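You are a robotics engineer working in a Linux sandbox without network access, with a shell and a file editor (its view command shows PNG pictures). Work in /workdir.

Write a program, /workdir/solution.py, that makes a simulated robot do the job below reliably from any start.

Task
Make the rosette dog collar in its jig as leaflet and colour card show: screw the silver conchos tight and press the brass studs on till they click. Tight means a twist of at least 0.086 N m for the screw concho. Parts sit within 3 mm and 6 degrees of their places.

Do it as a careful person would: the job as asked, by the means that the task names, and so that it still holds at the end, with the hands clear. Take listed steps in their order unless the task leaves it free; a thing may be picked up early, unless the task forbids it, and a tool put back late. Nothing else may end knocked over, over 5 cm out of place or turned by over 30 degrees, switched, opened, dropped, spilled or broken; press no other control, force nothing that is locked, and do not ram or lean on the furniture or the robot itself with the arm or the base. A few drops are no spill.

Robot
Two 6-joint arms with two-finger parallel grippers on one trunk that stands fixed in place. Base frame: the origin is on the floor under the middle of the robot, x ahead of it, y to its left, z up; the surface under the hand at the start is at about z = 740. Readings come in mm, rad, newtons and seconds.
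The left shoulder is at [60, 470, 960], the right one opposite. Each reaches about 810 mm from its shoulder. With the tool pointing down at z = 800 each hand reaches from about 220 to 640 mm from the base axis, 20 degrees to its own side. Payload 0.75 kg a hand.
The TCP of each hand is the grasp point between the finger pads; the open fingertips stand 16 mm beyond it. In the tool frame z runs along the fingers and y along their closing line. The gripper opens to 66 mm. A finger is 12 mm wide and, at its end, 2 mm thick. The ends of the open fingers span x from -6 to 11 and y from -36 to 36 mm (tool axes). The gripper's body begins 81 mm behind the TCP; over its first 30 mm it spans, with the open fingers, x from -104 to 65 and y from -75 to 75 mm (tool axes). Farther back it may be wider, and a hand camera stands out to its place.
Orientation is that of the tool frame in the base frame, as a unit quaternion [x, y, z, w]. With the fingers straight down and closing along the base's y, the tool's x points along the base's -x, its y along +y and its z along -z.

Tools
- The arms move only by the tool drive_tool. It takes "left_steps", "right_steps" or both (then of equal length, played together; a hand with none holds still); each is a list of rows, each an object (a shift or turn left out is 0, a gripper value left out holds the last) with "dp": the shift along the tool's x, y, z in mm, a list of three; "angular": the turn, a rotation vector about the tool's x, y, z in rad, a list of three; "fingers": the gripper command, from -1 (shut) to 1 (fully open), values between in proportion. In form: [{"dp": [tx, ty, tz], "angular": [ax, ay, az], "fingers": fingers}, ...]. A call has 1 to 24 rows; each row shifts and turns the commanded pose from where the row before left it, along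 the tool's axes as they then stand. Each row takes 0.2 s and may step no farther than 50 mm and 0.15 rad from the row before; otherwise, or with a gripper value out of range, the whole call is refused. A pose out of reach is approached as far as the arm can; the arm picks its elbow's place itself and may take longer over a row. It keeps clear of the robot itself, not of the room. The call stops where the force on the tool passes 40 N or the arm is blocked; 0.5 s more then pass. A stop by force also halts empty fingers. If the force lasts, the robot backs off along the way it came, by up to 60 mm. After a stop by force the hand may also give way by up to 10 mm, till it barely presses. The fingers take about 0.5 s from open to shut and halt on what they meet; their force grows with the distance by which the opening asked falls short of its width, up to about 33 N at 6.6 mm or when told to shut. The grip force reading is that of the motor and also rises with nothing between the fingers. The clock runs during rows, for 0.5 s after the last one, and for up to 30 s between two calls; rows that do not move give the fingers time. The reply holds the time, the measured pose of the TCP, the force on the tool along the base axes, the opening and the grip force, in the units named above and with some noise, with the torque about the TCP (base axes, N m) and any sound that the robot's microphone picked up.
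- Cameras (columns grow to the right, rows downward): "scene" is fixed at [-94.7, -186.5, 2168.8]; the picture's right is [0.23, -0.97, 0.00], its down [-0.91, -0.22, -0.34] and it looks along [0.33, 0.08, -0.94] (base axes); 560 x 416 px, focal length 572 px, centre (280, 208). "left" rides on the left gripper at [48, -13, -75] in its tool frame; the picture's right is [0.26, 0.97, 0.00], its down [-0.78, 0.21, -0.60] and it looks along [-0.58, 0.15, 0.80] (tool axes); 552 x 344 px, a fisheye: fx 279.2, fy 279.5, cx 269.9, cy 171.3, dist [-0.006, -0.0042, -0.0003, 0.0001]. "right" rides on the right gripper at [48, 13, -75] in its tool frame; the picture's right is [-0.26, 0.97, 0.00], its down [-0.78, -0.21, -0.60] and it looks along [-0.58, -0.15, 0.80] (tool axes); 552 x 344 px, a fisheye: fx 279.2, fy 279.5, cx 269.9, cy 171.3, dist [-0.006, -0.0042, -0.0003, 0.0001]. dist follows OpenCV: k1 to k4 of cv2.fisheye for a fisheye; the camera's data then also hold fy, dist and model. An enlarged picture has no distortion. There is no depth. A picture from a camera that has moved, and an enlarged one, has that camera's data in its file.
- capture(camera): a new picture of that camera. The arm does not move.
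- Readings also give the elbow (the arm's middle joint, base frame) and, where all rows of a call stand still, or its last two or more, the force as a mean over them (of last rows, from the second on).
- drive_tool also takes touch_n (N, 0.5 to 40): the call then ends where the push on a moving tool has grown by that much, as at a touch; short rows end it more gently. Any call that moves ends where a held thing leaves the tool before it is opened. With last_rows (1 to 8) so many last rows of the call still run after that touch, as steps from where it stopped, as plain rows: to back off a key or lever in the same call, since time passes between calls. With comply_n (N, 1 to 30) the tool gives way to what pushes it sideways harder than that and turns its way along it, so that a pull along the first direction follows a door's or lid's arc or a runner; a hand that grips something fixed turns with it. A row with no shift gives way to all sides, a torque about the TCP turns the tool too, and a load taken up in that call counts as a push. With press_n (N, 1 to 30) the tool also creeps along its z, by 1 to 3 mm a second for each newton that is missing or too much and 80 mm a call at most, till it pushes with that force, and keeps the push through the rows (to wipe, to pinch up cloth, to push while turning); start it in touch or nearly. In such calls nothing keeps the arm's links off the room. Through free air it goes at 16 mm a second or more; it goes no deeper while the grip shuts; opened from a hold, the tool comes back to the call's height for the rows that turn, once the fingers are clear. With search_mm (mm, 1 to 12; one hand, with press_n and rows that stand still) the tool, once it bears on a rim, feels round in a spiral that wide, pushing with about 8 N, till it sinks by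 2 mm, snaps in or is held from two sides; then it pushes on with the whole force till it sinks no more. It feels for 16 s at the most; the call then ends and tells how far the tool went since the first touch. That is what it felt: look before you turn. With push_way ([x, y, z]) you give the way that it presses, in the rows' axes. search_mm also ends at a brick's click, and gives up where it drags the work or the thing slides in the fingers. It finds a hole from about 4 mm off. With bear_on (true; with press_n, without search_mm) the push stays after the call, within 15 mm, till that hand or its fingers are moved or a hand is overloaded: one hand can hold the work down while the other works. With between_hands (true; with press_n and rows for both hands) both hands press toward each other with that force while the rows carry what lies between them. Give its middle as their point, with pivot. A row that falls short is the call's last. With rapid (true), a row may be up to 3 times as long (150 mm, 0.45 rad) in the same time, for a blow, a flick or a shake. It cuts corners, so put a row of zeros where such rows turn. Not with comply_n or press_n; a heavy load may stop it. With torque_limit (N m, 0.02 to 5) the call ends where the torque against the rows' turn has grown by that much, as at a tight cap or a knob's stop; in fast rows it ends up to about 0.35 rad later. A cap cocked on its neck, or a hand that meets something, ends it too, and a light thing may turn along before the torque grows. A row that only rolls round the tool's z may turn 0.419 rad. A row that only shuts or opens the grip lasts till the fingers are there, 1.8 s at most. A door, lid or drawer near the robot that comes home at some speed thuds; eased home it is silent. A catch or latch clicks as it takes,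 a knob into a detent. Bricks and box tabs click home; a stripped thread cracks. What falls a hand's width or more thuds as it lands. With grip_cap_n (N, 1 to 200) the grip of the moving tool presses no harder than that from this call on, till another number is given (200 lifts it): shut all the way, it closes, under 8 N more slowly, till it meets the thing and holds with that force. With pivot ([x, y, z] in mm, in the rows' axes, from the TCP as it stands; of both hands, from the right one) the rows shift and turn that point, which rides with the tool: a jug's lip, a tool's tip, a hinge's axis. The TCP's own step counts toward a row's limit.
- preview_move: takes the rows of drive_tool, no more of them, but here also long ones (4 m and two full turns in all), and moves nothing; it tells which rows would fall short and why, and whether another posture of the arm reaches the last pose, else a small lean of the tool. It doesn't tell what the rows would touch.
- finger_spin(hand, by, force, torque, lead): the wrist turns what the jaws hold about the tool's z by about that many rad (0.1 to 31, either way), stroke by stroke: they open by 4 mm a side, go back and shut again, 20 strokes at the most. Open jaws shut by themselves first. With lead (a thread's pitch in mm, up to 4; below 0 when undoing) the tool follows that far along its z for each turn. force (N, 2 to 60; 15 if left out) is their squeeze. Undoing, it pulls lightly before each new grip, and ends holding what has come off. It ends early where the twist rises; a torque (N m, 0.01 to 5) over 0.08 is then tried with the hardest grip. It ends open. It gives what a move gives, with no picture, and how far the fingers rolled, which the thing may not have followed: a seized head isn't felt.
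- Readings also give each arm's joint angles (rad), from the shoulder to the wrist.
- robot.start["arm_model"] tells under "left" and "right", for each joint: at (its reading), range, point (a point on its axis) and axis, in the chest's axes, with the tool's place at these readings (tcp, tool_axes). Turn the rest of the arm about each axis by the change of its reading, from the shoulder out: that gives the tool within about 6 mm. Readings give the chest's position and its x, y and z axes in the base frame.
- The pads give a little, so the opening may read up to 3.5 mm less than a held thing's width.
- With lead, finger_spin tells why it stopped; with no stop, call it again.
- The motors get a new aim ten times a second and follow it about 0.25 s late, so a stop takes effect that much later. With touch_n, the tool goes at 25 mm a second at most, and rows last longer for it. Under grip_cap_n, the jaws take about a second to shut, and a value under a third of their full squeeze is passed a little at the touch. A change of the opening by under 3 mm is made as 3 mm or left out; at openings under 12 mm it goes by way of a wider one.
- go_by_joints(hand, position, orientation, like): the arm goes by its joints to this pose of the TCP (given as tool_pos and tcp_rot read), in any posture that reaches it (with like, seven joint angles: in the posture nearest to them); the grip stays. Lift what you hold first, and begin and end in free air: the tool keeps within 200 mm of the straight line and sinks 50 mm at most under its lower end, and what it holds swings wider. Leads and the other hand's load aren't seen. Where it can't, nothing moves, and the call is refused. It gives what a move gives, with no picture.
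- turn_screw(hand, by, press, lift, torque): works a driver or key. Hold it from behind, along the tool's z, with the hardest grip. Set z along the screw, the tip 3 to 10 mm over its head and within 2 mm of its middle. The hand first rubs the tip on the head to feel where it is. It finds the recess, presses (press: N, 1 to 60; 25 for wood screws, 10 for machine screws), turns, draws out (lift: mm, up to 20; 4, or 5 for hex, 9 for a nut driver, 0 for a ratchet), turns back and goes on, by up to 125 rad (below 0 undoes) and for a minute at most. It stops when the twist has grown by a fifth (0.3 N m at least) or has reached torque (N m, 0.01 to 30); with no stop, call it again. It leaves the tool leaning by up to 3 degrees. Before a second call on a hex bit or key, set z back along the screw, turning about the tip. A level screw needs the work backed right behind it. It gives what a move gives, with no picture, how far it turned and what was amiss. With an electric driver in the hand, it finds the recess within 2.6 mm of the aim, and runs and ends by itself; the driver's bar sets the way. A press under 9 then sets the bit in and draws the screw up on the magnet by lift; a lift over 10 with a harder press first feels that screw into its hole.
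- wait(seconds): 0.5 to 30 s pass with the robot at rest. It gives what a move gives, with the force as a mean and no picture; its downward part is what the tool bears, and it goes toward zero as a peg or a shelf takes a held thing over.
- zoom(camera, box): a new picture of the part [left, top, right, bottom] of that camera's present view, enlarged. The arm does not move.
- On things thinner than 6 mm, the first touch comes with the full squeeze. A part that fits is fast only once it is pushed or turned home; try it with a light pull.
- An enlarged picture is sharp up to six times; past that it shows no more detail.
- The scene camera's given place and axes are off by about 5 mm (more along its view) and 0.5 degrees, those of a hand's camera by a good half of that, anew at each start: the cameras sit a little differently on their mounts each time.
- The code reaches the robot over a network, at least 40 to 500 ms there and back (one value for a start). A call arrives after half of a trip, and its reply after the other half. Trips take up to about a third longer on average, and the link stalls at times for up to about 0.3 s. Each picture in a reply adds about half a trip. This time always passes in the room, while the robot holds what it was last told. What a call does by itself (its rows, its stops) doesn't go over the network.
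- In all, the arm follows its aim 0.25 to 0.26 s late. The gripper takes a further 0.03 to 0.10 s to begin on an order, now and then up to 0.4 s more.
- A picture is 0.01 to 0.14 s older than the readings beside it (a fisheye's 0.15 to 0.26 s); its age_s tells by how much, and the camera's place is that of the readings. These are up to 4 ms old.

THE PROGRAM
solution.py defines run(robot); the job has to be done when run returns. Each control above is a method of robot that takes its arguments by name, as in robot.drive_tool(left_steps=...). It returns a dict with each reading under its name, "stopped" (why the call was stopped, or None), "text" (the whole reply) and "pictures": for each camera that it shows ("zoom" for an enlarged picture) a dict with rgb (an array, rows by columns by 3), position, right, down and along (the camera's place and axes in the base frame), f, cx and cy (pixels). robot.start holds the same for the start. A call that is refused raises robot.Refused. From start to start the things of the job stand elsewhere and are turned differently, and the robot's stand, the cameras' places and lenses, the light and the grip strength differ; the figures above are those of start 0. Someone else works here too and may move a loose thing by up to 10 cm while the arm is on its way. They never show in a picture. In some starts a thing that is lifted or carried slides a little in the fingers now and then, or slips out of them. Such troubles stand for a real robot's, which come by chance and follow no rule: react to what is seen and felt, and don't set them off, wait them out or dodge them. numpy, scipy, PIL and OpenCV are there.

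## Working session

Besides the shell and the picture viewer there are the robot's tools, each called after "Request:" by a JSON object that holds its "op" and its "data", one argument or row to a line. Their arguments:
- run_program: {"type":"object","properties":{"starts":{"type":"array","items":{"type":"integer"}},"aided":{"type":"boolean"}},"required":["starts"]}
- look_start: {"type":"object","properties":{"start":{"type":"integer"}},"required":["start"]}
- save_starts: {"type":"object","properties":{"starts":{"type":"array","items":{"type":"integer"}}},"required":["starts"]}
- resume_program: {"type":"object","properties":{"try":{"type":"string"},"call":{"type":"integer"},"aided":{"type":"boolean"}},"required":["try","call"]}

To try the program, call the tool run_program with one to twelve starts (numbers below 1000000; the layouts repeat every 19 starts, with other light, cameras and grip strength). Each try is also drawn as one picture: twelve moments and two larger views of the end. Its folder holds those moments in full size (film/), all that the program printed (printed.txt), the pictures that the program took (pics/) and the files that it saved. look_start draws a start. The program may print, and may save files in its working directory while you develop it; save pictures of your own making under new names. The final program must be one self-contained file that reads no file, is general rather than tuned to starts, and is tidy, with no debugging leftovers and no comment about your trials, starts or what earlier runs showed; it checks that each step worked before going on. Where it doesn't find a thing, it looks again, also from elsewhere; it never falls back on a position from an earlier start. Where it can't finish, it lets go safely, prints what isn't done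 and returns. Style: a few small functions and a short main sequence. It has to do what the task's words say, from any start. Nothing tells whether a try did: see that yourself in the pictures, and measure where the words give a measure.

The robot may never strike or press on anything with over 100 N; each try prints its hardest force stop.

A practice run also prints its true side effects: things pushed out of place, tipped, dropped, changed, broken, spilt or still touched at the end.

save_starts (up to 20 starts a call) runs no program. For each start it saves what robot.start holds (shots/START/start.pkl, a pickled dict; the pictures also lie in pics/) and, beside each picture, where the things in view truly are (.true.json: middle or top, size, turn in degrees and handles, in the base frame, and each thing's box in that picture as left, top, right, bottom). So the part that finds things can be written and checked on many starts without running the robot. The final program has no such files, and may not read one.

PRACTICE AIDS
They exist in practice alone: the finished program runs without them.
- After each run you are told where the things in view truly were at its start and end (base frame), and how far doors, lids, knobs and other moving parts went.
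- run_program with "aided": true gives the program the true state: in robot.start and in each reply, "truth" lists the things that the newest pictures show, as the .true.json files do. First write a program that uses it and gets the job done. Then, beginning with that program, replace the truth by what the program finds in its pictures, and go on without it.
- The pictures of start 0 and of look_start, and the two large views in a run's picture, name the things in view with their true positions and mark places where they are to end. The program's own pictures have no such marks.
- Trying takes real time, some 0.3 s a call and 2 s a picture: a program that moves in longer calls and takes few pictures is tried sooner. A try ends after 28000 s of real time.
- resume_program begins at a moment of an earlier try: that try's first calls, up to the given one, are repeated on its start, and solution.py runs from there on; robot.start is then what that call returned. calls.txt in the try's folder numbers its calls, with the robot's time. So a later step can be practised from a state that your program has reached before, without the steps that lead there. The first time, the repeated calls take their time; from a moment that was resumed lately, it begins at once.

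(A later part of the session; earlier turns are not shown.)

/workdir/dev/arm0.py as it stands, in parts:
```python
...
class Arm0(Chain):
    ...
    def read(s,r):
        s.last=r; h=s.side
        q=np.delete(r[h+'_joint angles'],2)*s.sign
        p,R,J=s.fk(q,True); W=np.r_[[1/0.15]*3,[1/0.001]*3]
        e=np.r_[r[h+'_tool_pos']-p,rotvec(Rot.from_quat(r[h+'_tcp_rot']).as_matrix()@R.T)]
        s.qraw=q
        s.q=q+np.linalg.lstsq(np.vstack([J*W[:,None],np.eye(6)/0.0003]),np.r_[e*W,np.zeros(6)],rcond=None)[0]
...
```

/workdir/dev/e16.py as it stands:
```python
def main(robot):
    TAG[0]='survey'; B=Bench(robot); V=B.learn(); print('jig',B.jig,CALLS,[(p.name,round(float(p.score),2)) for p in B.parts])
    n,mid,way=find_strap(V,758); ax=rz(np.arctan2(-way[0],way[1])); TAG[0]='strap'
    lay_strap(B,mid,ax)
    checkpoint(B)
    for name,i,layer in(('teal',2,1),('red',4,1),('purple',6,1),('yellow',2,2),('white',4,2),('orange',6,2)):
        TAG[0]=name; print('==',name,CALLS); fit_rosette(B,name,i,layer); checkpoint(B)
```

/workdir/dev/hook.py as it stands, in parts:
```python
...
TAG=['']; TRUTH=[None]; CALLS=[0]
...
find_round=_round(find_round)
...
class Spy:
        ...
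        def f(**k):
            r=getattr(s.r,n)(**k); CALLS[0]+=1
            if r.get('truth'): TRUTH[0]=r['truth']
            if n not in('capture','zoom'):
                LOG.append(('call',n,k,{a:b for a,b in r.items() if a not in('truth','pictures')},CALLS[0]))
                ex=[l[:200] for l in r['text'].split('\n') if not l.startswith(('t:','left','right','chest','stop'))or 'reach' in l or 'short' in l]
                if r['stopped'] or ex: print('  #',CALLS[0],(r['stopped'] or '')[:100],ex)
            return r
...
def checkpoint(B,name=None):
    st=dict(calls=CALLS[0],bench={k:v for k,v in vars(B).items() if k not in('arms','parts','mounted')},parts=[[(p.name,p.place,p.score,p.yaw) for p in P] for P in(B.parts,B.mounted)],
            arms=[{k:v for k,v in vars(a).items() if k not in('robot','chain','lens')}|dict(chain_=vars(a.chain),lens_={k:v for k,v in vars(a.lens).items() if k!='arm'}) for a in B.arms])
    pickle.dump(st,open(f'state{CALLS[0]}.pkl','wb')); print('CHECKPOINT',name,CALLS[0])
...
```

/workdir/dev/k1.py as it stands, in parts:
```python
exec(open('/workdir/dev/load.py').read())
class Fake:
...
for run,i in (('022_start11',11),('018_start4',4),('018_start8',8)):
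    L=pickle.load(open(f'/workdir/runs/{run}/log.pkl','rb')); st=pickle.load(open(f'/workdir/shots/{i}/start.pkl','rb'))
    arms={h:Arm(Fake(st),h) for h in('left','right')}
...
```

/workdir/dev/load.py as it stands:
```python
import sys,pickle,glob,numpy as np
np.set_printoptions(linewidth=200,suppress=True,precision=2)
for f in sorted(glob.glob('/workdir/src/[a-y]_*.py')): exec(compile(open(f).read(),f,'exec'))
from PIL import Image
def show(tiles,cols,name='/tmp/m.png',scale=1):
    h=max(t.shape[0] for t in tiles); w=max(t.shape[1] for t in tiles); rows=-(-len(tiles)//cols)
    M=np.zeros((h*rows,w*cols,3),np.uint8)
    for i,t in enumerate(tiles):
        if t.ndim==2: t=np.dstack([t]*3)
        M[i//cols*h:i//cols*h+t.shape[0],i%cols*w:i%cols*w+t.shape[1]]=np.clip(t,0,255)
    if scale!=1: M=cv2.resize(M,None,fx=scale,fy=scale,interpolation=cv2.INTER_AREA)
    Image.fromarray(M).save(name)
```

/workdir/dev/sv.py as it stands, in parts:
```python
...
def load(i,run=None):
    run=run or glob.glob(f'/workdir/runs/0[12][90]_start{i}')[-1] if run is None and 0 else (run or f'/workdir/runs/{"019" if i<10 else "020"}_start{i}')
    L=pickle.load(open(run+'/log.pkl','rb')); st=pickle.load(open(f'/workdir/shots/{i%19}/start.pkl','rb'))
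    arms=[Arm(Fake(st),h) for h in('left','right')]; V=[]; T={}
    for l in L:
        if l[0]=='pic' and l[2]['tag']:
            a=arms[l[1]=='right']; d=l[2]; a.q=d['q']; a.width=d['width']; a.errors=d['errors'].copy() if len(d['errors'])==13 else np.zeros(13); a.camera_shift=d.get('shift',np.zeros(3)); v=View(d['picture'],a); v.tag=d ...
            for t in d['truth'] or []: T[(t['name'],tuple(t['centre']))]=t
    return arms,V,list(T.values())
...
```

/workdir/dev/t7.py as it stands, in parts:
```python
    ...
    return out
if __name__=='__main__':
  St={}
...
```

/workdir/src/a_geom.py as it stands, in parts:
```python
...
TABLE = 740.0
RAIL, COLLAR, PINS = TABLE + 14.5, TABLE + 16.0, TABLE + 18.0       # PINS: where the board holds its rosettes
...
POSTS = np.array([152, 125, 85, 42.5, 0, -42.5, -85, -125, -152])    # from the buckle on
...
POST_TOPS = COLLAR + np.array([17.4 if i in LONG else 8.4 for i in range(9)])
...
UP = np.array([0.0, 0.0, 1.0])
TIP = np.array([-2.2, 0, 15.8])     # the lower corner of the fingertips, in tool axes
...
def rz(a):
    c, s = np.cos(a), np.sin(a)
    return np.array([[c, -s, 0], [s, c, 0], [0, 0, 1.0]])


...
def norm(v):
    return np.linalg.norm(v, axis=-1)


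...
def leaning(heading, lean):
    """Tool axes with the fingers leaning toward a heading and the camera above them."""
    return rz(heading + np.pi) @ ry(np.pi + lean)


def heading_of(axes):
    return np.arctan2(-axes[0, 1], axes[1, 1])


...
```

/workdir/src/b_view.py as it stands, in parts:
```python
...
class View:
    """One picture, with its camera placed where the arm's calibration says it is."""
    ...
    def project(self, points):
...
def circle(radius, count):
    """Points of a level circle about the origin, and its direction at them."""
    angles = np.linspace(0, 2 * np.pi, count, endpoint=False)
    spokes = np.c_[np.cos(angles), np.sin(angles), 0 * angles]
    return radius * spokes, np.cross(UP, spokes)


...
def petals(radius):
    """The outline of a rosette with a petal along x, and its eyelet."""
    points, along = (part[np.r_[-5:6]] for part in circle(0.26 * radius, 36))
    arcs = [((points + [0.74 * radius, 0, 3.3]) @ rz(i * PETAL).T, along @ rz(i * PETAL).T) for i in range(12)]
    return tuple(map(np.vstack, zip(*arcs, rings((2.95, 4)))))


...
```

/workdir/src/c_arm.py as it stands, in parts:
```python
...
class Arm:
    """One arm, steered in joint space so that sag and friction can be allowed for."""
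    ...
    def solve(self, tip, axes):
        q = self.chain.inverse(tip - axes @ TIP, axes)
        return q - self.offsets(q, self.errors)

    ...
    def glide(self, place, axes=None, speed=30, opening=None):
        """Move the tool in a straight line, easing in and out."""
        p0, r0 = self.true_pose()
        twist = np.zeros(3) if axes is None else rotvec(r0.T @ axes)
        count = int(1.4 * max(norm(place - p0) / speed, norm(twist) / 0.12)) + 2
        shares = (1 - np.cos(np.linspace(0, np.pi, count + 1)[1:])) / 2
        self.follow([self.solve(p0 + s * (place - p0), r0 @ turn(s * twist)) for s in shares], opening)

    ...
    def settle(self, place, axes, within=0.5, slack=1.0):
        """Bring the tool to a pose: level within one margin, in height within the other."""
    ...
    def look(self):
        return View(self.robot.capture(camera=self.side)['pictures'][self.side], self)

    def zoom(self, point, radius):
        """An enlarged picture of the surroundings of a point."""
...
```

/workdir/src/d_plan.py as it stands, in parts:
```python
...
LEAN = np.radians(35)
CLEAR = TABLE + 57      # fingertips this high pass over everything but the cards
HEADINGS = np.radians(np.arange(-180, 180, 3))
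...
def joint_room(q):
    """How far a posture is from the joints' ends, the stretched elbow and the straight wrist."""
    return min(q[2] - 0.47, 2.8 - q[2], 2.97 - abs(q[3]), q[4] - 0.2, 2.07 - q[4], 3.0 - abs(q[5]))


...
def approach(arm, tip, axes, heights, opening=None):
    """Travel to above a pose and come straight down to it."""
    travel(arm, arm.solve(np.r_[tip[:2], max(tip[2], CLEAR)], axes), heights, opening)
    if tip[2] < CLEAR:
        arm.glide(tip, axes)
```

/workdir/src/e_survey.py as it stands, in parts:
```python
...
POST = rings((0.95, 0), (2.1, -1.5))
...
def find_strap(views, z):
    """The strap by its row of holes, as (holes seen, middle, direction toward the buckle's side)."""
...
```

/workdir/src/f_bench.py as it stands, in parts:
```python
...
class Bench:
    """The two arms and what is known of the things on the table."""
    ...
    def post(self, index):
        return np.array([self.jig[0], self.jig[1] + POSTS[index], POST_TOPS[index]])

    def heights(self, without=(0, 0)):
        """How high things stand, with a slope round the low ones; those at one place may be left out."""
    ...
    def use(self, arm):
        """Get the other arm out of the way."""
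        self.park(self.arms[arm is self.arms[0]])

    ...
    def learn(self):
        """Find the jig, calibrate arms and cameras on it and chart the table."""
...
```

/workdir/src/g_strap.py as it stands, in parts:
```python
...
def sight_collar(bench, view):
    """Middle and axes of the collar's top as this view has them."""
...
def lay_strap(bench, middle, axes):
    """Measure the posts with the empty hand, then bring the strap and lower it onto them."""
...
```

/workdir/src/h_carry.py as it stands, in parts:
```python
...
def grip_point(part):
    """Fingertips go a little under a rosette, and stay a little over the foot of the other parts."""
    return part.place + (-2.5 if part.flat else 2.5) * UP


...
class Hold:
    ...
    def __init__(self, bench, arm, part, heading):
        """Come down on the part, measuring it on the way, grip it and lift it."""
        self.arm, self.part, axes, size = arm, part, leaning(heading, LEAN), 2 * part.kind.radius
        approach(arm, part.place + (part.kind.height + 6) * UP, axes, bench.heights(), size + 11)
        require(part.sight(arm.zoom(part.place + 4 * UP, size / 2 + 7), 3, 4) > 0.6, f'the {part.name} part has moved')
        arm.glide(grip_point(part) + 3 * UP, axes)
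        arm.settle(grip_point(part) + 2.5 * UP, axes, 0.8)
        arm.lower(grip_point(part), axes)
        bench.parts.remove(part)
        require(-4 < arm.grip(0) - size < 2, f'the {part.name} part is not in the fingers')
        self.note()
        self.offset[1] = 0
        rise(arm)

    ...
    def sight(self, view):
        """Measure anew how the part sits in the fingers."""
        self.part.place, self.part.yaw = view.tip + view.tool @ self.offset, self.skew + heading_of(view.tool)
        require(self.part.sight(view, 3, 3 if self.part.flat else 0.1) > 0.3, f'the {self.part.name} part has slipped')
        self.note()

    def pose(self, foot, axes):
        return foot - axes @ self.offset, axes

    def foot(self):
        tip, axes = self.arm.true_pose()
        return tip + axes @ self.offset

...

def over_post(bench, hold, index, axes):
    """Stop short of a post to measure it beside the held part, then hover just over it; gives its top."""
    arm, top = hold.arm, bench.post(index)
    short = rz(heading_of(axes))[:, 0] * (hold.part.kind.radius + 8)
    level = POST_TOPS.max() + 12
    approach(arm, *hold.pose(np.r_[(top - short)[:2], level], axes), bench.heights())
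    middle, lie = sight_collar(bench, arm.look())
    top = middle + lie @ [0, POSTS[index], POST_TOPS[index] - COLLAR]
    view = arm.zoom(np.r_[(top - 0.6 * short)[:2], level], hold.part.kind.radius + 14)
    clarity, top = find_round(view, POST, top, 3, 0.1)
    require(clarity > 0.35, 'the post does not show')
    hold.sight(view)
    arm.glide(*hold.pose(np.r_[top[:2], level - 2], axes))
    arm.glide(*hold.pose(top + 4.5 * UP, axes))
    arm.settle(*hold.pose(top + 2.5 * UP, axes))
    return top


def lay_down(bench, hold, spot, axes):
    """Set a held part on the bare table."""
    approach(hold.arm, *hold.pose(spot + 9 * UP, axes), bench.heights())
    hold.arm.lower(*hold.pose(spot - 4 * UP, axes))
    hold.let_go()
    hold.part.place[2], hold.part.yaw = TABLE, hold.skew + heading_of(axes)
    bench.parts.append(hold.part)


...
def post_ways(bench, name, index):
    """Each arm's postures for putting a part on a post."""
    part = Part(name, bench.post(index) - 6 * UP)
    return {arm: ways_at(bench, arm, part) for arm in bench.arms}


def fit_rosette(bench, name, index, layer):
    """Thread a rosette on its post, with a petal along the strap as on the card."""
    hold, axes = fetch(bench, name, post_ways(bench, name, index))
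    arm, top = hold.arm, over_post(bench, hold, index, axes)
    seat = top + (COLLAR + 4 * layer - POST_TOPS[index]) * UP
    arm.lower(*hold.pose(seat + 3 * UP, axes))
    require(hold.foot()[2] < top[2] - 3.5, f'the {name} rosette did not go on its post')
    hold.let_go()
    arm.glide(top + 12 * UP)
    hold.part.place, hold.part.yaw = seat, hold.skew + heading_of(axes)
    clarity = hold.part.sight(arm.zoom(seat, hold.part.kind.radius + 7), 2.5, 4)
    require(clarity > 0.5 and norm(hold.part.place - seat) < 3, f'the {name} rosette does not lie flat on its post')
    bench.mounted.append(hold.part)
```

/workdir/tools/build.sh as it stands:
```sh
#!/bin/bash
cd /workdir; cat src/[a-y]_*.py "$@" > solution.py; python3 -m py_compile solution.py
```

Request:
{"op": "run_program", "data": {
  "starts": [11],
  "aided": true
}}

```text
start 11: the program crashed; ended at 412 s after 180 calls; force stops 0; side effects: none; picture: runs/026_start11/film.png
truly, at the start (base frame, mm): face strap middle [407.0, 3.0, 756.0], turned -95.0 degrees; large leather rosette middle [379.0, 335.0, 760.0], turned -96.0 degrees; large leather rosette middle [373.0, 277.0, 760.0], turned -96.0 degrees; large leather rosette middle [385.0, 392.0, 760.0], turned -96.0 degrees; small leather rosette middle [314.0, 283.0, 760.0], turned -96.0 degrees; small leather rosette middle [325.0, 398.0, 760.0], turned -96.0 degrees; small leather rosette middle [319.0, 340.0, 760.0], turned -96.0 degrees; screw concho middle [423.0, -400.0, 745.0], turned -110.0 degrees; screw concho middle [343.0, -340.0, 745.0], turned 154.0 degrees; screw concho middle [341.0, -84.0, 745.0], turned -14.0 degrees; brass stud middle [384.0, 222.0, 746.0], turned -2.0 degrees; brass stud middle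 [440.0, -278.0, 746.0], turned 100.0 degrees; brass stud middle [330.0, 113.0, 746.0], turned -107.0 degrees; brass stud middle [303.0, -2.0, 746.0], turned 62.0 degrees; brass stud middle [415.0, -238.0, 746.0], turned -72.0 degrees; brass stud middle [291.0, 172.0, 746.0], turned 61.0 degrees
truly, at the end (base frame, mm): face strap middle [487.0, 20.0, 758.0], turned -90.0 degrees; large leather rosette middle [487.0, 106.0, 762.0], turned -149.0 degrees; large leather rosette middle [488.0, 21.0, 762.0], turned -150.0 degrees; large leather rosette middle [385.0, 392.0, 760.0], turned -96.0 degrees; small leather rosette middle [314.0, 283.0, 760.0], turned -96.0 degrees; small leather rosette middle [319.0, 340.0, 760.0], turned -96.0 degrees; screw concho middle [423.0, -400.0, 745.0], turned -110.0 degrees; screw concho middle [343.0, -340.0, 745.0], turned 154.0 degrees; screw concho middle [341.0, -84.0, 745.0], turned -14.0 degrees; brass stud middle [384.0, 222.0, 746.0], turned -2.0 degrees; brass stud middle [440.0, -278.0, 746.0], turned 100.0 degrees; brass stud middle [303.0, -2.0, 746.0], turned 62.0 degrees; brass stud middle [415.0, -238.0, 746.0], turned -72.0 degrees; brass stud middle [291.0, 172.0, 746.0], turned 61.0 degrees; collar strap middle [488.0, 12.0, 763.0], turned -90.0 degrees; strap rest middle [407.0, 3.0, 747.0], turned -96.0 degrees
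0.38] d [-0.23 -1.53 -0.47] [-0.27 -0.   -0.1 ] c 0.87
CHECKPOINT None 95
== teal [95]
  sight#99 teal fish [383.09 332.85 752.98] d [-0.02 -0.02  3.98] yaw 25.0 c 0.94
  sight#102 teal zoom [382.71 332.03 757.28] d [-0.38 -0.83  4.31] yaw 25.0 c 0.91
  settle#106 True 3 calls, off [-0.22  0.64 -0.  ] 0.3 deg
  lower#107 True 1 calls, off [-0.83  0.77 -1.32] 0.2 deg
  long#112 jig [489.69  19.18 756.62] d [ 0.04 -1.24  0.62] [ 0.81  0.   -0.  ] c 0.55
  round#113 post [489.92 104.24 775.28] d [0.23 0.31 0.05] c 0.47
  sight#113 teal zoom [513.62 115.9  785.74] d [ 0.18 -0.66 -0.78] yaw -29.2 c 0.82
  settle#122 True 7 calls, off [0.3  0.19 0.08] 0.3 deg
  lower#130 True 8 calls, off [-0.27 -0.65 -0.31] 0.2 deg
  sight#133 teal zoom [489.41 103.74 760.18] d [-0.51 -0.5  -1.7 ] yaw -29.0 c 0.80
CHECKPOINT None 133
== red [133]
  sight#136 red fish [376.94 275.11 754.5 ] d [ 0.06 -0.08  5.5 ] yaw 25.0 c 0.93
  sight#139 red zoom [376.7  274.72 757.16] d [-0.24 -0.4   2.66] yaw 25.0 c 0.96
  settle#144 True 4 calls, off [-0.38  0.44 -0.18] 0.3 deg
  lower#145 True 1 calls, off [-1.21  1.03 -0.64] 0.2 deg
  long#151 jig [489.85  19.18 759.26] d [ 0.2  -1.24  3.26] [-1.47  0.    0.28] c 0.62
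  round#152 post [489.48  18.63 776.57] d [-0.37 -0.99 -0.08] c 0.63
  sight#152 red zoom [515.81  23.99 783.99] d [-0.24 -0.09 -1.  ] yaw -29.7 c 0.82
  settle#168 False 14 calls, off [0.41 0.61 0.19] 1.1 deg
  lower#177 True 9 calls, off [0.38 0.51 0.  ] 0.1 deg
  sight#180 red zoom [489.65  18.34 760.18] d [ 0.17 -0.29 -2.99] yaw -29.2 c 0.90
Traceback (most recent call last):
  File "solution.py", line 1187, in run
    try: main(robot)
         ~~~~^^^^^^^
  File "solution.py", line 1196, in main
    TAG[0]=name; print('==',name,CALLS); fit_rosette(B,name,i,layer); checkpoint(B)
                                         ~~~~~~~~~~~^^^^^^^^^^^^^^^^
  File "solution.py", line 1117, in fit_rosette
    require(clarity > 0.5 and norm(hold.part.place - seat) < 3, f'the {name} rosette does not lie flat on its post')
    ~~~~~~~^^^^^^^^^^^^^^^^^^^^^^^^^^^^^^^^^^^^^^^^^^^^^^^^^^^^^^^^^^^^^^^^^^^^^^^^^^^^^^^^^^^^^^^^^^^^^^^^^^^^^^^^^
  File "solution.py", line 28, in require
    raise Trouble(complaint)
<run_path>.Trouble: the red rosette does not lie flat on its post
```

```bash
cd /workdir; python3 - <<'E'
s=open('/workdir/src/a_geom.py').read()
s=s.replace("np.arctan2(-axes[0, 1], axes[1, 1])","np.arctan2(axes[0, 1], -axes[1, 1])")
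open('/workdir/src/a_geom.py','w').write(s)
s=open('/workdir/src/h_carry.py').read()
s=s.replace("""    middle, lie = sight_collar(bench, arm.look())
    top = middle + lie @ [0, POSTS[index], POST_TOPS[index] - COLLAR]
""","").replace("find_round(view, POST, top, 3, 0.1)","find_round(view, POST, top, 4.5, 0.1)")
s=s.replace("clarity > 0.5 and norm(hold.part.place - seat) < 3,","clarity > 0.5 and norm((hold.part.place - seat) * [1, 1, 0.5]) < 2.5,").replace("hold.part.kind.radius + 7), 2.5, 4)","hold.part.kind.radius + 7), 2.5, 5)")
s=s.replace("size / 2 + 7), 3, 4)","size / 2 + 7), 3, 7 if part.flat else 3)")
open('/workdir/src/h_carry.py','w').write(s)
E
cat > dev/ov.py <<'E'
# python3 dev/ov.py run calls|tag=..|post [size] : pictures with the fitted outlines drawn
exec(open('/workdir/dev/load.py').read())
class Fake:
    def __init__(s,start): s.start=start
def views(run):
    L=pickle.load(open(f'/workdir/runs/{run}/log.pkl','rb')); i=int(run.split('start')[1]); st=pickle.load(open(f'/workdir/shots/{i%19}/start.pkl','rb'))
    out=[]
    for l in L:
        if l[0]=='pic':
            a=Arm(Fake(st),l[1]); d=l[2]; a.q=d['q']; a.width=d['width']; a.errors=d['errors']; a.camera_shift=d['shift']; a.table_tint=d.get('tint'); v=View(d['picture'],a); v.tag=d['tag']; v.call=d['call']; v.fits=[]; v.truth=d['truth']; out.append(v)
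        if l[0]=='round': out[-1].fits.append(l[2:])
    return out
def draw(v,size=400):
    im=v.rgb.copy()
    for g,o,yaw,(c,p) in v.fits:
        for u in v.project(p+o[0][::2]@rz(yaw or 0).T): cv2.circle(im,tuple(int(round(k)) for k in u),1 if not v.fisheye else 0,(0,255,0),-1)
    im=cv2.resize(im,None,fx=size/552,fy=size/552,interpolation=cv2.INTER_AREA)
    cv2.putText(im,f'{v.call} {v.tag} '+' '.join('%.2f'%f[3][0] for f in v.fits),(4,14),0,.5,(255,255,255),1); return im
if __name__=='__main__':
    tiles=[]; size=int(sys.argv[3]) if len(sys.argv)>3 else 400
    for run in sys.argv[1].split(','):
        for v in views(run):
            w=sys.argv[2]
            if (w=='post' and any(len(f[1][0])==144 and f[1][0][0,0]<1 for f in v.fits)) or (w.startswith('tag=') and v.tag in w[4:].split(',')) or str(v.call) in w.split(','): tiles.append(draw(v,size))
    print(len(tiles)); n=1640//size; show(tiles[:n*n],n)
E
tools/build.sh dev/hook.py dev/e16.py
```

```text
(no output)
```

Request:
{"op": "run_program", "data": {
  "starts": [11,8],
  "aided": true
}}

```text
start 11: the program crashed; ended at 311 s after 109 calls; force stops 0; side effects: collar large is still touched; collar large does not stay where it was left; picture: runs/027_start11/film.png
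truly, at the start (base frame, mm): face strap middle [407.0, 3.0, 756.0], turned -95.0 degrees; large leather rosette middle [379.0, 335.0, 760.0], turned -96.0 degrees; large leather rosette middle [373.0, 277.0, 760.0], turned -96.0 degrees; large leather rosette middle [385.0, 392.0, 760.0], turned -96.0 degrees; small leather rosette middle [314.0, 283.0, 760.0], turned -96.0 degrees; small leather rosette middle [325.0, 398.0, 760.0], turned -96.0 degrees; small leather rosette middle [319.0, 340.0, 760.0], turned -96.0 degrees; screw concho middle [423.0, -400.0, 745.0], turned -110.0 degrees; screw concho middle [343.0, -340.0, 745.0], turned 154.0 degrees; screw concho middle [341.0, -84.0, 745.0], turned -14.0 degrees; brass stud middle [384.0, 222.0, 746.0], turned -2.0 degrees; brass stud middle [440.0, -278.0, 746.0], turned 100.0 degrees; brass stud middle [330.0, 113.0, 746.0], turned -107.0 degrees; brass stud middle [303.0, -2.0, 746.0], turned 62.0 degrees; brass stud middle [415.0, -238.0, 746.0], turned -72.0 degrees; brass stud middle [291.0, 172.0, 746.0], turned 61.0 degrees
truly, at the end (base frame, mm): face strap middle [487.0, 21.0, 758.0], turned -90.0 degrees; large leather rosette middle [464.0, 95.0, 790.0], turned -149.0 degrees; large leather rosette middle [373.0, 277.0, 760.0], turned -95.0 degrees; large leather rosette middle [384.0, 393.0, 760.0], turned -95.0 degrees; small leather rosette middle [313.0, 283.0, 760.0], turned -95.0 degrees; small leather rosette middle [324.0, 398.0, 760.0], turned -95.0 degrees; screw concho middle [423.0, -400.0, 745.0], turned -110.0 degrees; screw concho middle [343.0, -340.0, 745.0], turned 154.0 degrees; screw concho middle [341.0, -84.0, 745.0], turned -14.0 degrees; brass stud middle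 [384.0, 222.0, 746.0], turned -2.0 degrees; brass stud middle [440.0, -278.0, 746.0], turned 100.0 degrees; brass stud middle [330.0, 113.0, 746.0], turned -107.0 degrees; brass stud middle [303.0, -2.0, 746.0], turned 62.0 degrees; brass stud middle [415.0, -238.0, 746.0], turned -72.0 degrees; brass stud middle [291.0, 172.0, 746.0], turned 61.0 degrees; collar strap middle [487.0, 12.0, 763.0], turned -90.0 degrees
jig [488.98  20.21] [53] [('stud', 0.8), ('stud', 0.79), ('teal', 0.77), ('purple', 0.75), ('stud', 0.73), ('yellow', 0.73), ('red', 0.71), ('stud', 0.62), ('orange', 0.6), ('white', 0.6), ('concho', 0.58), ('concho', 0.58), ('concho', 0.49), ('stud', 0.36), ('stud', 0.35)]
  long#58 jig [488.78  17.13 755.01] d [-0.21 -3.08 -0.99] [ 0.92 -0.    0.18] c 0.73
  long#62 strap [408.78   0.61 758.  ] d [ 0.41 -3.71 -0.  ] [ 1.27 -0.11 -0.49] c 0.84
  long#64 strap [408.66   0.71 756.75] d [-0.12  0.1  -1.25] [-0.78  0.07  0.06] c 0.90
  settle#67 True 2 calls, off [ 0.22 -0.48 -0.38] 1.2 deg
  long#70 strap [408.87   0.22 788.99] d [-1.66  0.34 -0.15] [ 0.   -0.    0.17] c 0.78
  long#72 strap [486.77  19.01 789.19] d [0.03 0.24 0.23] [ 0.    0.   -0.03] c 0.73
  long#74 strap [490.52  16.76 781.56] d [ 0.45 -0.27 -0.07] [ 0.11  0.   -0.04] c 0.67
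  settle#78 True 4 calls, off [ 0.27 -0.14  0.11] 0.9 deg
  lower#88 True 10 calls, off [0.64 0.79 0.14] 0.1 deg
  long#91 strap [489.08  17.97 758.5 ] d [ 0.3   0.84 -0.51] [-0.54 -0.    0.01] c 0.85
CHECKPOINT None 91
== teal [91]
  sight#97 teal fish [382.45 333.3  752.79] d [0.36 0.1  3.79] yaw 25.0 c 0.93
  sight#100 teal zoom [382.38 332.13 756.95] d [-0.07 -1.16  4.16] yaw 25.0 c 0.89
  settle#102 True 1 calls, off [-0.11 -0.34  0.11] 0.4 deg
  lower#104 True 2 calls, off [-0.43  0.61 -1.02] 0.1 deg
  round#109 post [487.22 101.89 773.52] d [-1.77 -3.32  0.12] c 0.22
Traceback (most recent call last):
  File "solution.py", line 1185, in run
    try: main(robot)
         ~~~~^^^^^^^
  File "solution.py", line 1194, in main
    TAG[0]=name; print('==',name,CALLS); fit_rosette(B,name,i,layer); checkpoint(B)
                                         ~~~~~~~~~~~^^^^^^^^^^^^^^^^
  File "solution.py", line 1107, in fit_rosette
    arm, top = hold.arm, over_post(bench, hold, index, axes)
                         ~~~~~~~~~^^^^^^^^^^^^^^^^^^^^^^^^^^
  File "solution.py", line 1044, in over_post
    require(clarity > 0.35, 'the post does not show')
    ~~~~~~~^^^^^^^^^^^^^^^^^^^^^^^^^^^^^^^^^^^^^^^^^^
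  File "solution.py", line 28, in require
    raise Trouble(complaint)
<run_path>.Trouble: the post does not show

start 8: the program crashed; ended at 543 s after 277 calls; force stops 0; side effects: collar large is still touched; collar small is still touched; picture: runs/027_start8/film.png
truly, at the start (base frame, mm): face strap middle [518.0, -7.0, 756.0], turned -89.0 degrees; large leather rosette middle [498.0, 324.0, 760.0], turned -86.0 degrees; large leather rosette middle [503.0, 266.0, 760.0], turned -86.0 degrees; large leather rosette middle [494.0, 382.0, 760.0], turned -86.0 degrees; small leather rosette middle [443.0, 262.0, 760.0], turned -86.0 degrees; small leather rosette middle [434.0, 377.0, 760.0], turned -86.0 degrees; small leather rosette middle [438.0, 319.0, 760.0], turned -86.0 degrees; screw concho middle [532.0, -299.0, 745.0], turned -35.0 degrees; screw concho middle [452.0, -113.0, 745.0], turned 28.0 degrees; screw concho middle [412.0, -196.0, 745.0], turned 39.0 degrees; brass stud middle [385.0, -58.0, 746.0], turned 134.0 degrees; brass stud middle [440.0, 92.0, 746.0], turned 132.0 degrees; brass stud middle [670.0, -139.0, 746.0], turned 78.0 degrees; brass stud middle [479.0, -274.0, 746.0], turned 138.0 degrees; brass stud middle [412.0, 137.0, 746.0], turned -52.0 degrees; brass stud middle [468.0, 55.0, 746.0], turned -8.0 degrees
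truly, at the end (base frame, mm): face strap middle [587.0, 19.0, 758.0], turned -90.0 degrees; large leather rosette middle [586.0, 20.0, 762.0], turned -62.0 degrees; large leather rosette middle [586.0, -66.0, 762.0], turned -152.0 degrees; small leather rosette middle [586.0, 104.0, 767.0], turned -122.0 degrees; small leather rosette middle [587.0, 19.0, 771.0], turned 178.0 degrees; small leather rosette middle [438.0, 319.0, 760.0], turned -86.0 degrees; screw concho middle [532.0, -299.0, 745.0], turned -35.0 degrees; screw concho middle [452.0, -113.0, 745.0], turned 28.0 degrees; screw concho middle [412.0, -196.0, 745.0], turned 39.0 degrees; brass stud middle [385.0, -58.0, 746.0], turned 134.0 degrees; brass stud middle [440.0, 92.0, 746.0], turned 132.0 degrees; brass stud middle [670.0, -139.0, 746.0], turned 78.0 degrees; brass stud middle [479.0, -274.0, 746.0], turned 138.0 degrees; brass stud middle [412.0, 137.0, 746.0], turned -52.0 degrees; brass stud middle [468.0, 55.0, 746.0], turned -8.0 degrees; collar strap middle [587.0, 11.0, 763.0], turned -90.0 degrees
203 post [590.9  -66.1  773.27] d [ 1.25 -0.57 -0.13] c 0.56
  sight#203 purple zoom [583.33 -90.34 786.98] d [1.46 0.22 0.18] yaw -31.3 c 0.83
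  settle#210 True 5 calls, off [ 0.01 -0.36 -0.39] 0.7 deg
  lower#215 True 5 calls, off [-0.78 -1.06  0.29] 0.4 deg
  sight#218 purple zoom [590.65 -66.77 759.79] d [-0.25 -0.67 -0.08] yaw -30.9 c 0.84
CHECKPOINT None 218
== yellow [218]
  sight#224 yellow fish [446.76 259.49 754.35] d [0.1  0.52 5.35] yaw 5.0 c 0.77
  sight#227 yellow zoom [446.24 258.35 756.78] d [-0.52 -1.15  2.43] yaw 5.0 c 0.96
  settle#229 True 1 calls, off [-0.04 -0.35 -0.72] 0.3 deg
  lower#230 True 1 calls, off [ 0.59  0.08 -0.78] 0.1 deg
  round#235 post [589.08 100.65 773.37] d [-0.57 -3.82 -0.03] c 0.81
  sight#235 yellow zoom [569.84  99.76 786.57] d [ 0.05 -0.27  0.81] yaw -31.1 c 0.80
  settle#240 True 3 calls, off [ 0.1  -0.22  0.21] 0.7 deg
  lower#246 False 6 calls, off [ 0.87 -0.74  2.75] 0.3 deg
  sight#249 yellow zoom [588.82 100.73 765.2 ] d [-0.26  0.08  1.22] yaw -31.0 c 0.90
CHECKPOINT None 249
== white [249]
  sight#253 white fish [438.32 374.29 758.13] d [-1.1   0.16  9.13] yaw 5.0 c 0.86
  sight#256 white zoom [439.06 373.45 756.19] d [ 0.74 -0.84 -1.94] yaw 5.0 c 0.91
  settle#258 True 1 calls, off [ 0.32 -0.64  0.44] 0.4 deg
  lower#259 True 1 calls, off [ 0.5  -0.32  0.2 ] 0.3 deg
  round#264 post [588.7   16.7  773.35] d [-0.95 -2.76 -0.05] c 0.88
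  sight#264 white zoom [569.8   24.78 788.93] d [-0.02  0.24  1.67] yaw -91.4 c 0.75
  settle#271 True 5 calls, off [-0.21 -0.22 -0.05] 0.9 deg
  lower#277 False 6 calls, off [ 0.44 -0.79  3.52] 0.4 deg
Traceback (most recent call last):
  File "solution.py", line 1185, in run
    try: main(robot)
         ~~~~^^^^^^^
  File "solution.py", line 1194, in main
    TAG[0]=name; print('==',name,CALLS); fit_rosette(B,name,i,layer); checkpoint(B)
                                         ~~~~~~~~~~~^^^^^^^^^^^^^^^^
  File "solution.py", line 1110, in fit_rosette
    require(hold.foot()[2] < top[2] - 3.5, f'the {name} rosette did not go on its post')
    ~~~~~~~^^^^^^^^^^^^^^^^^^^^^^^^^^^^^^^^^^^^^^^^^^^^^^^^^^^^^^^^^^^^^^^^^^^^^^^^^^^^^
  File "solution.py", line 28, in require
    raise Trouble(complaint)
<run_path>.Trouble: the white rosette did not go on its post
```

```bash
cd /workdir; python3 dev/ov.py 027_start11,027_start8,026_start11 post 540
```

```text
8
```

View /tmp/m.png

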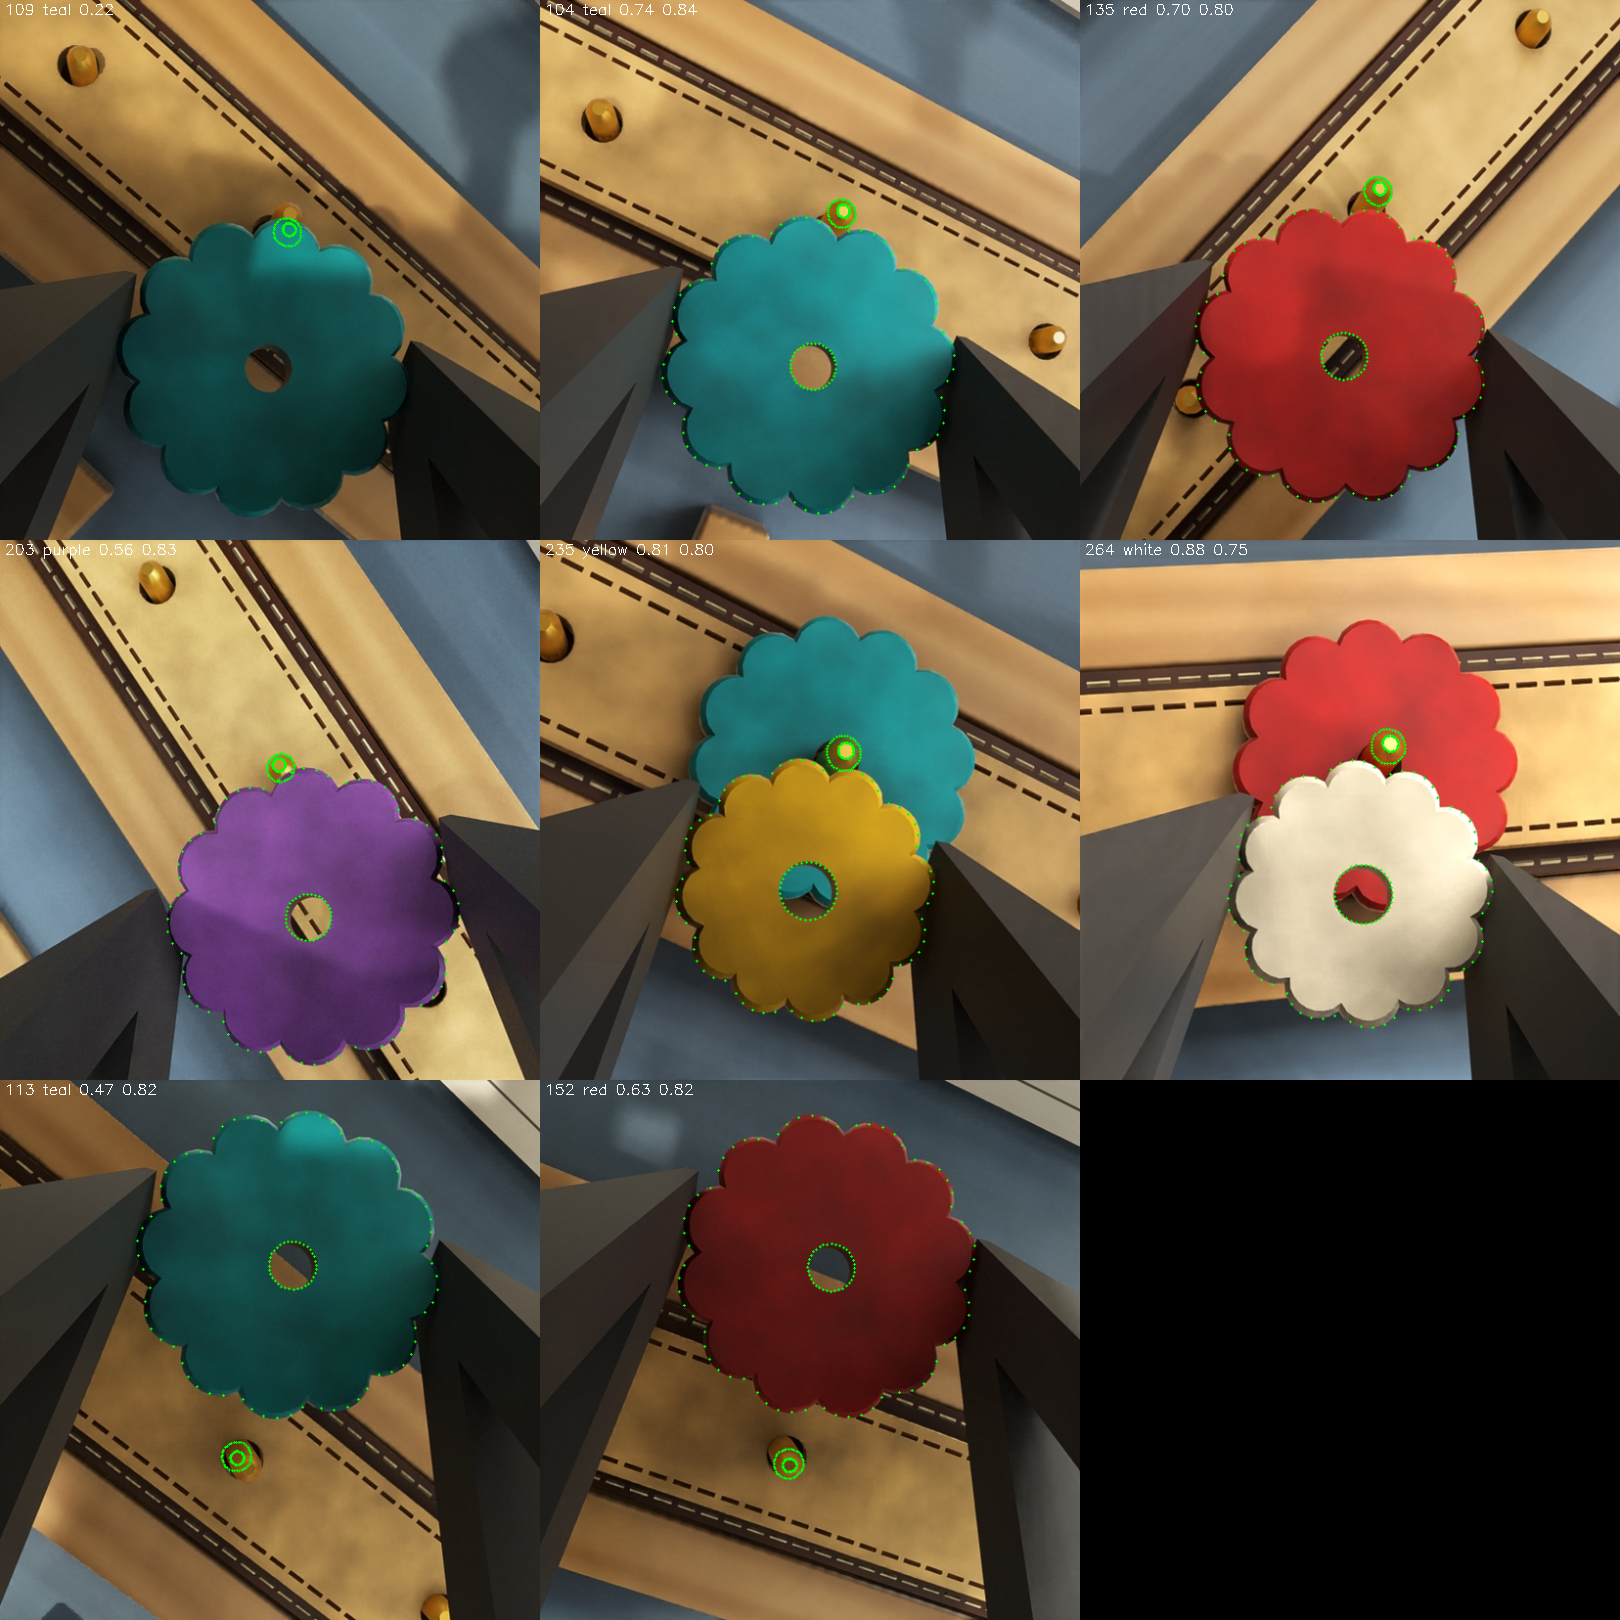

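```bash
cd /workdir
python3 - <<'E'
s=open('/workdir/src/h_carry.py').read()
a=s.index('def over_post'); b=s.index('def lay_down')
s=s[:a]+'''def view_post(bench, arm, index, axes):
    """An enlarged picture from straight above a post, in the posture that the arm will have there."""
    top = bench.post(index)
    aside = axes @ (arm.lens.mount + arm.camera_shift - TIP) * [1, 1, 0]
    tips = [np.r_[(top - share * aside)[:2], HOVER] for share in (1, 0.6, 0.2)]
    bench.use(arm)
    approach(arm, max(tips, key=lambda tip: min(joint_room(arm.solve(tip, axes)), 0)), axes, bench.heights(), 44)
    return arm.zoom(top, 20)


def over_post(bench, hold, top, axes):
    """Bring a held part to hover just over a post's top."""
    arm = hold.arm
    approach(arm, *hold.pose(np.r_[top[:2], HOVER], axes), bench.heights())
    hold.sight(arm.zoom(hold.foot() + 4 * UP, hold.part.kind.radius + 7))
    arm.glide(*hold.pose(top + 4.5 * UP, axes))
    arm.settle(*hold.pose(top + 2.5 * UP, axes))


'''+s[b:]
s=s.replace("(-2.5 if part.flat else 2.5)","(-1.0 if part.flat else 2.5)")
open('/workdir/src/h_carry.py','w').write(s)
s=open('/workdir/src/d_plan.py').read()
s=s.replace("CLEAR = TABLE + 57 ","HOVER = TABLE + 47      # a part this high is well over the posts\nCLEAR = TABLE + 57 ")
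open('/workdir/src/d_plan.py','w').write(s)
s=open('/workdir/src/b_view.py').read()
s=s.replace("and its eyelet","and its hole")
open('/workdir/src/b_view.py','w').write(s)
E
cat > dev/e17.py <<'E'
def main(robot):
    TAG[0]='survey'; B=Bench(robot); V=B.learn(); print('jig',B.jig,CALLS,len(B.parts))
    n,mid,way=find_strap(V,758); ax=rz(np.arctan2(-way[0],way[1])); TAG[0]='strap'
    lay_strap(B,mid,ax)
    checkpoint(B)
    for i in range(9):
        TAG[0]='post%d'%i; W=post_ways(B,'stud',i); a=min((a for a in W if W[a]),key=lambda a:W[a][0][0])
        v=view_post(B,a,i,leaning(W[a][0][1],LEAN)); find_round(v,POST,B.post(i),4.5,.1)
E
tools/build.sh dev/hook.py dev/e17.py
```

```text
(no output)
```

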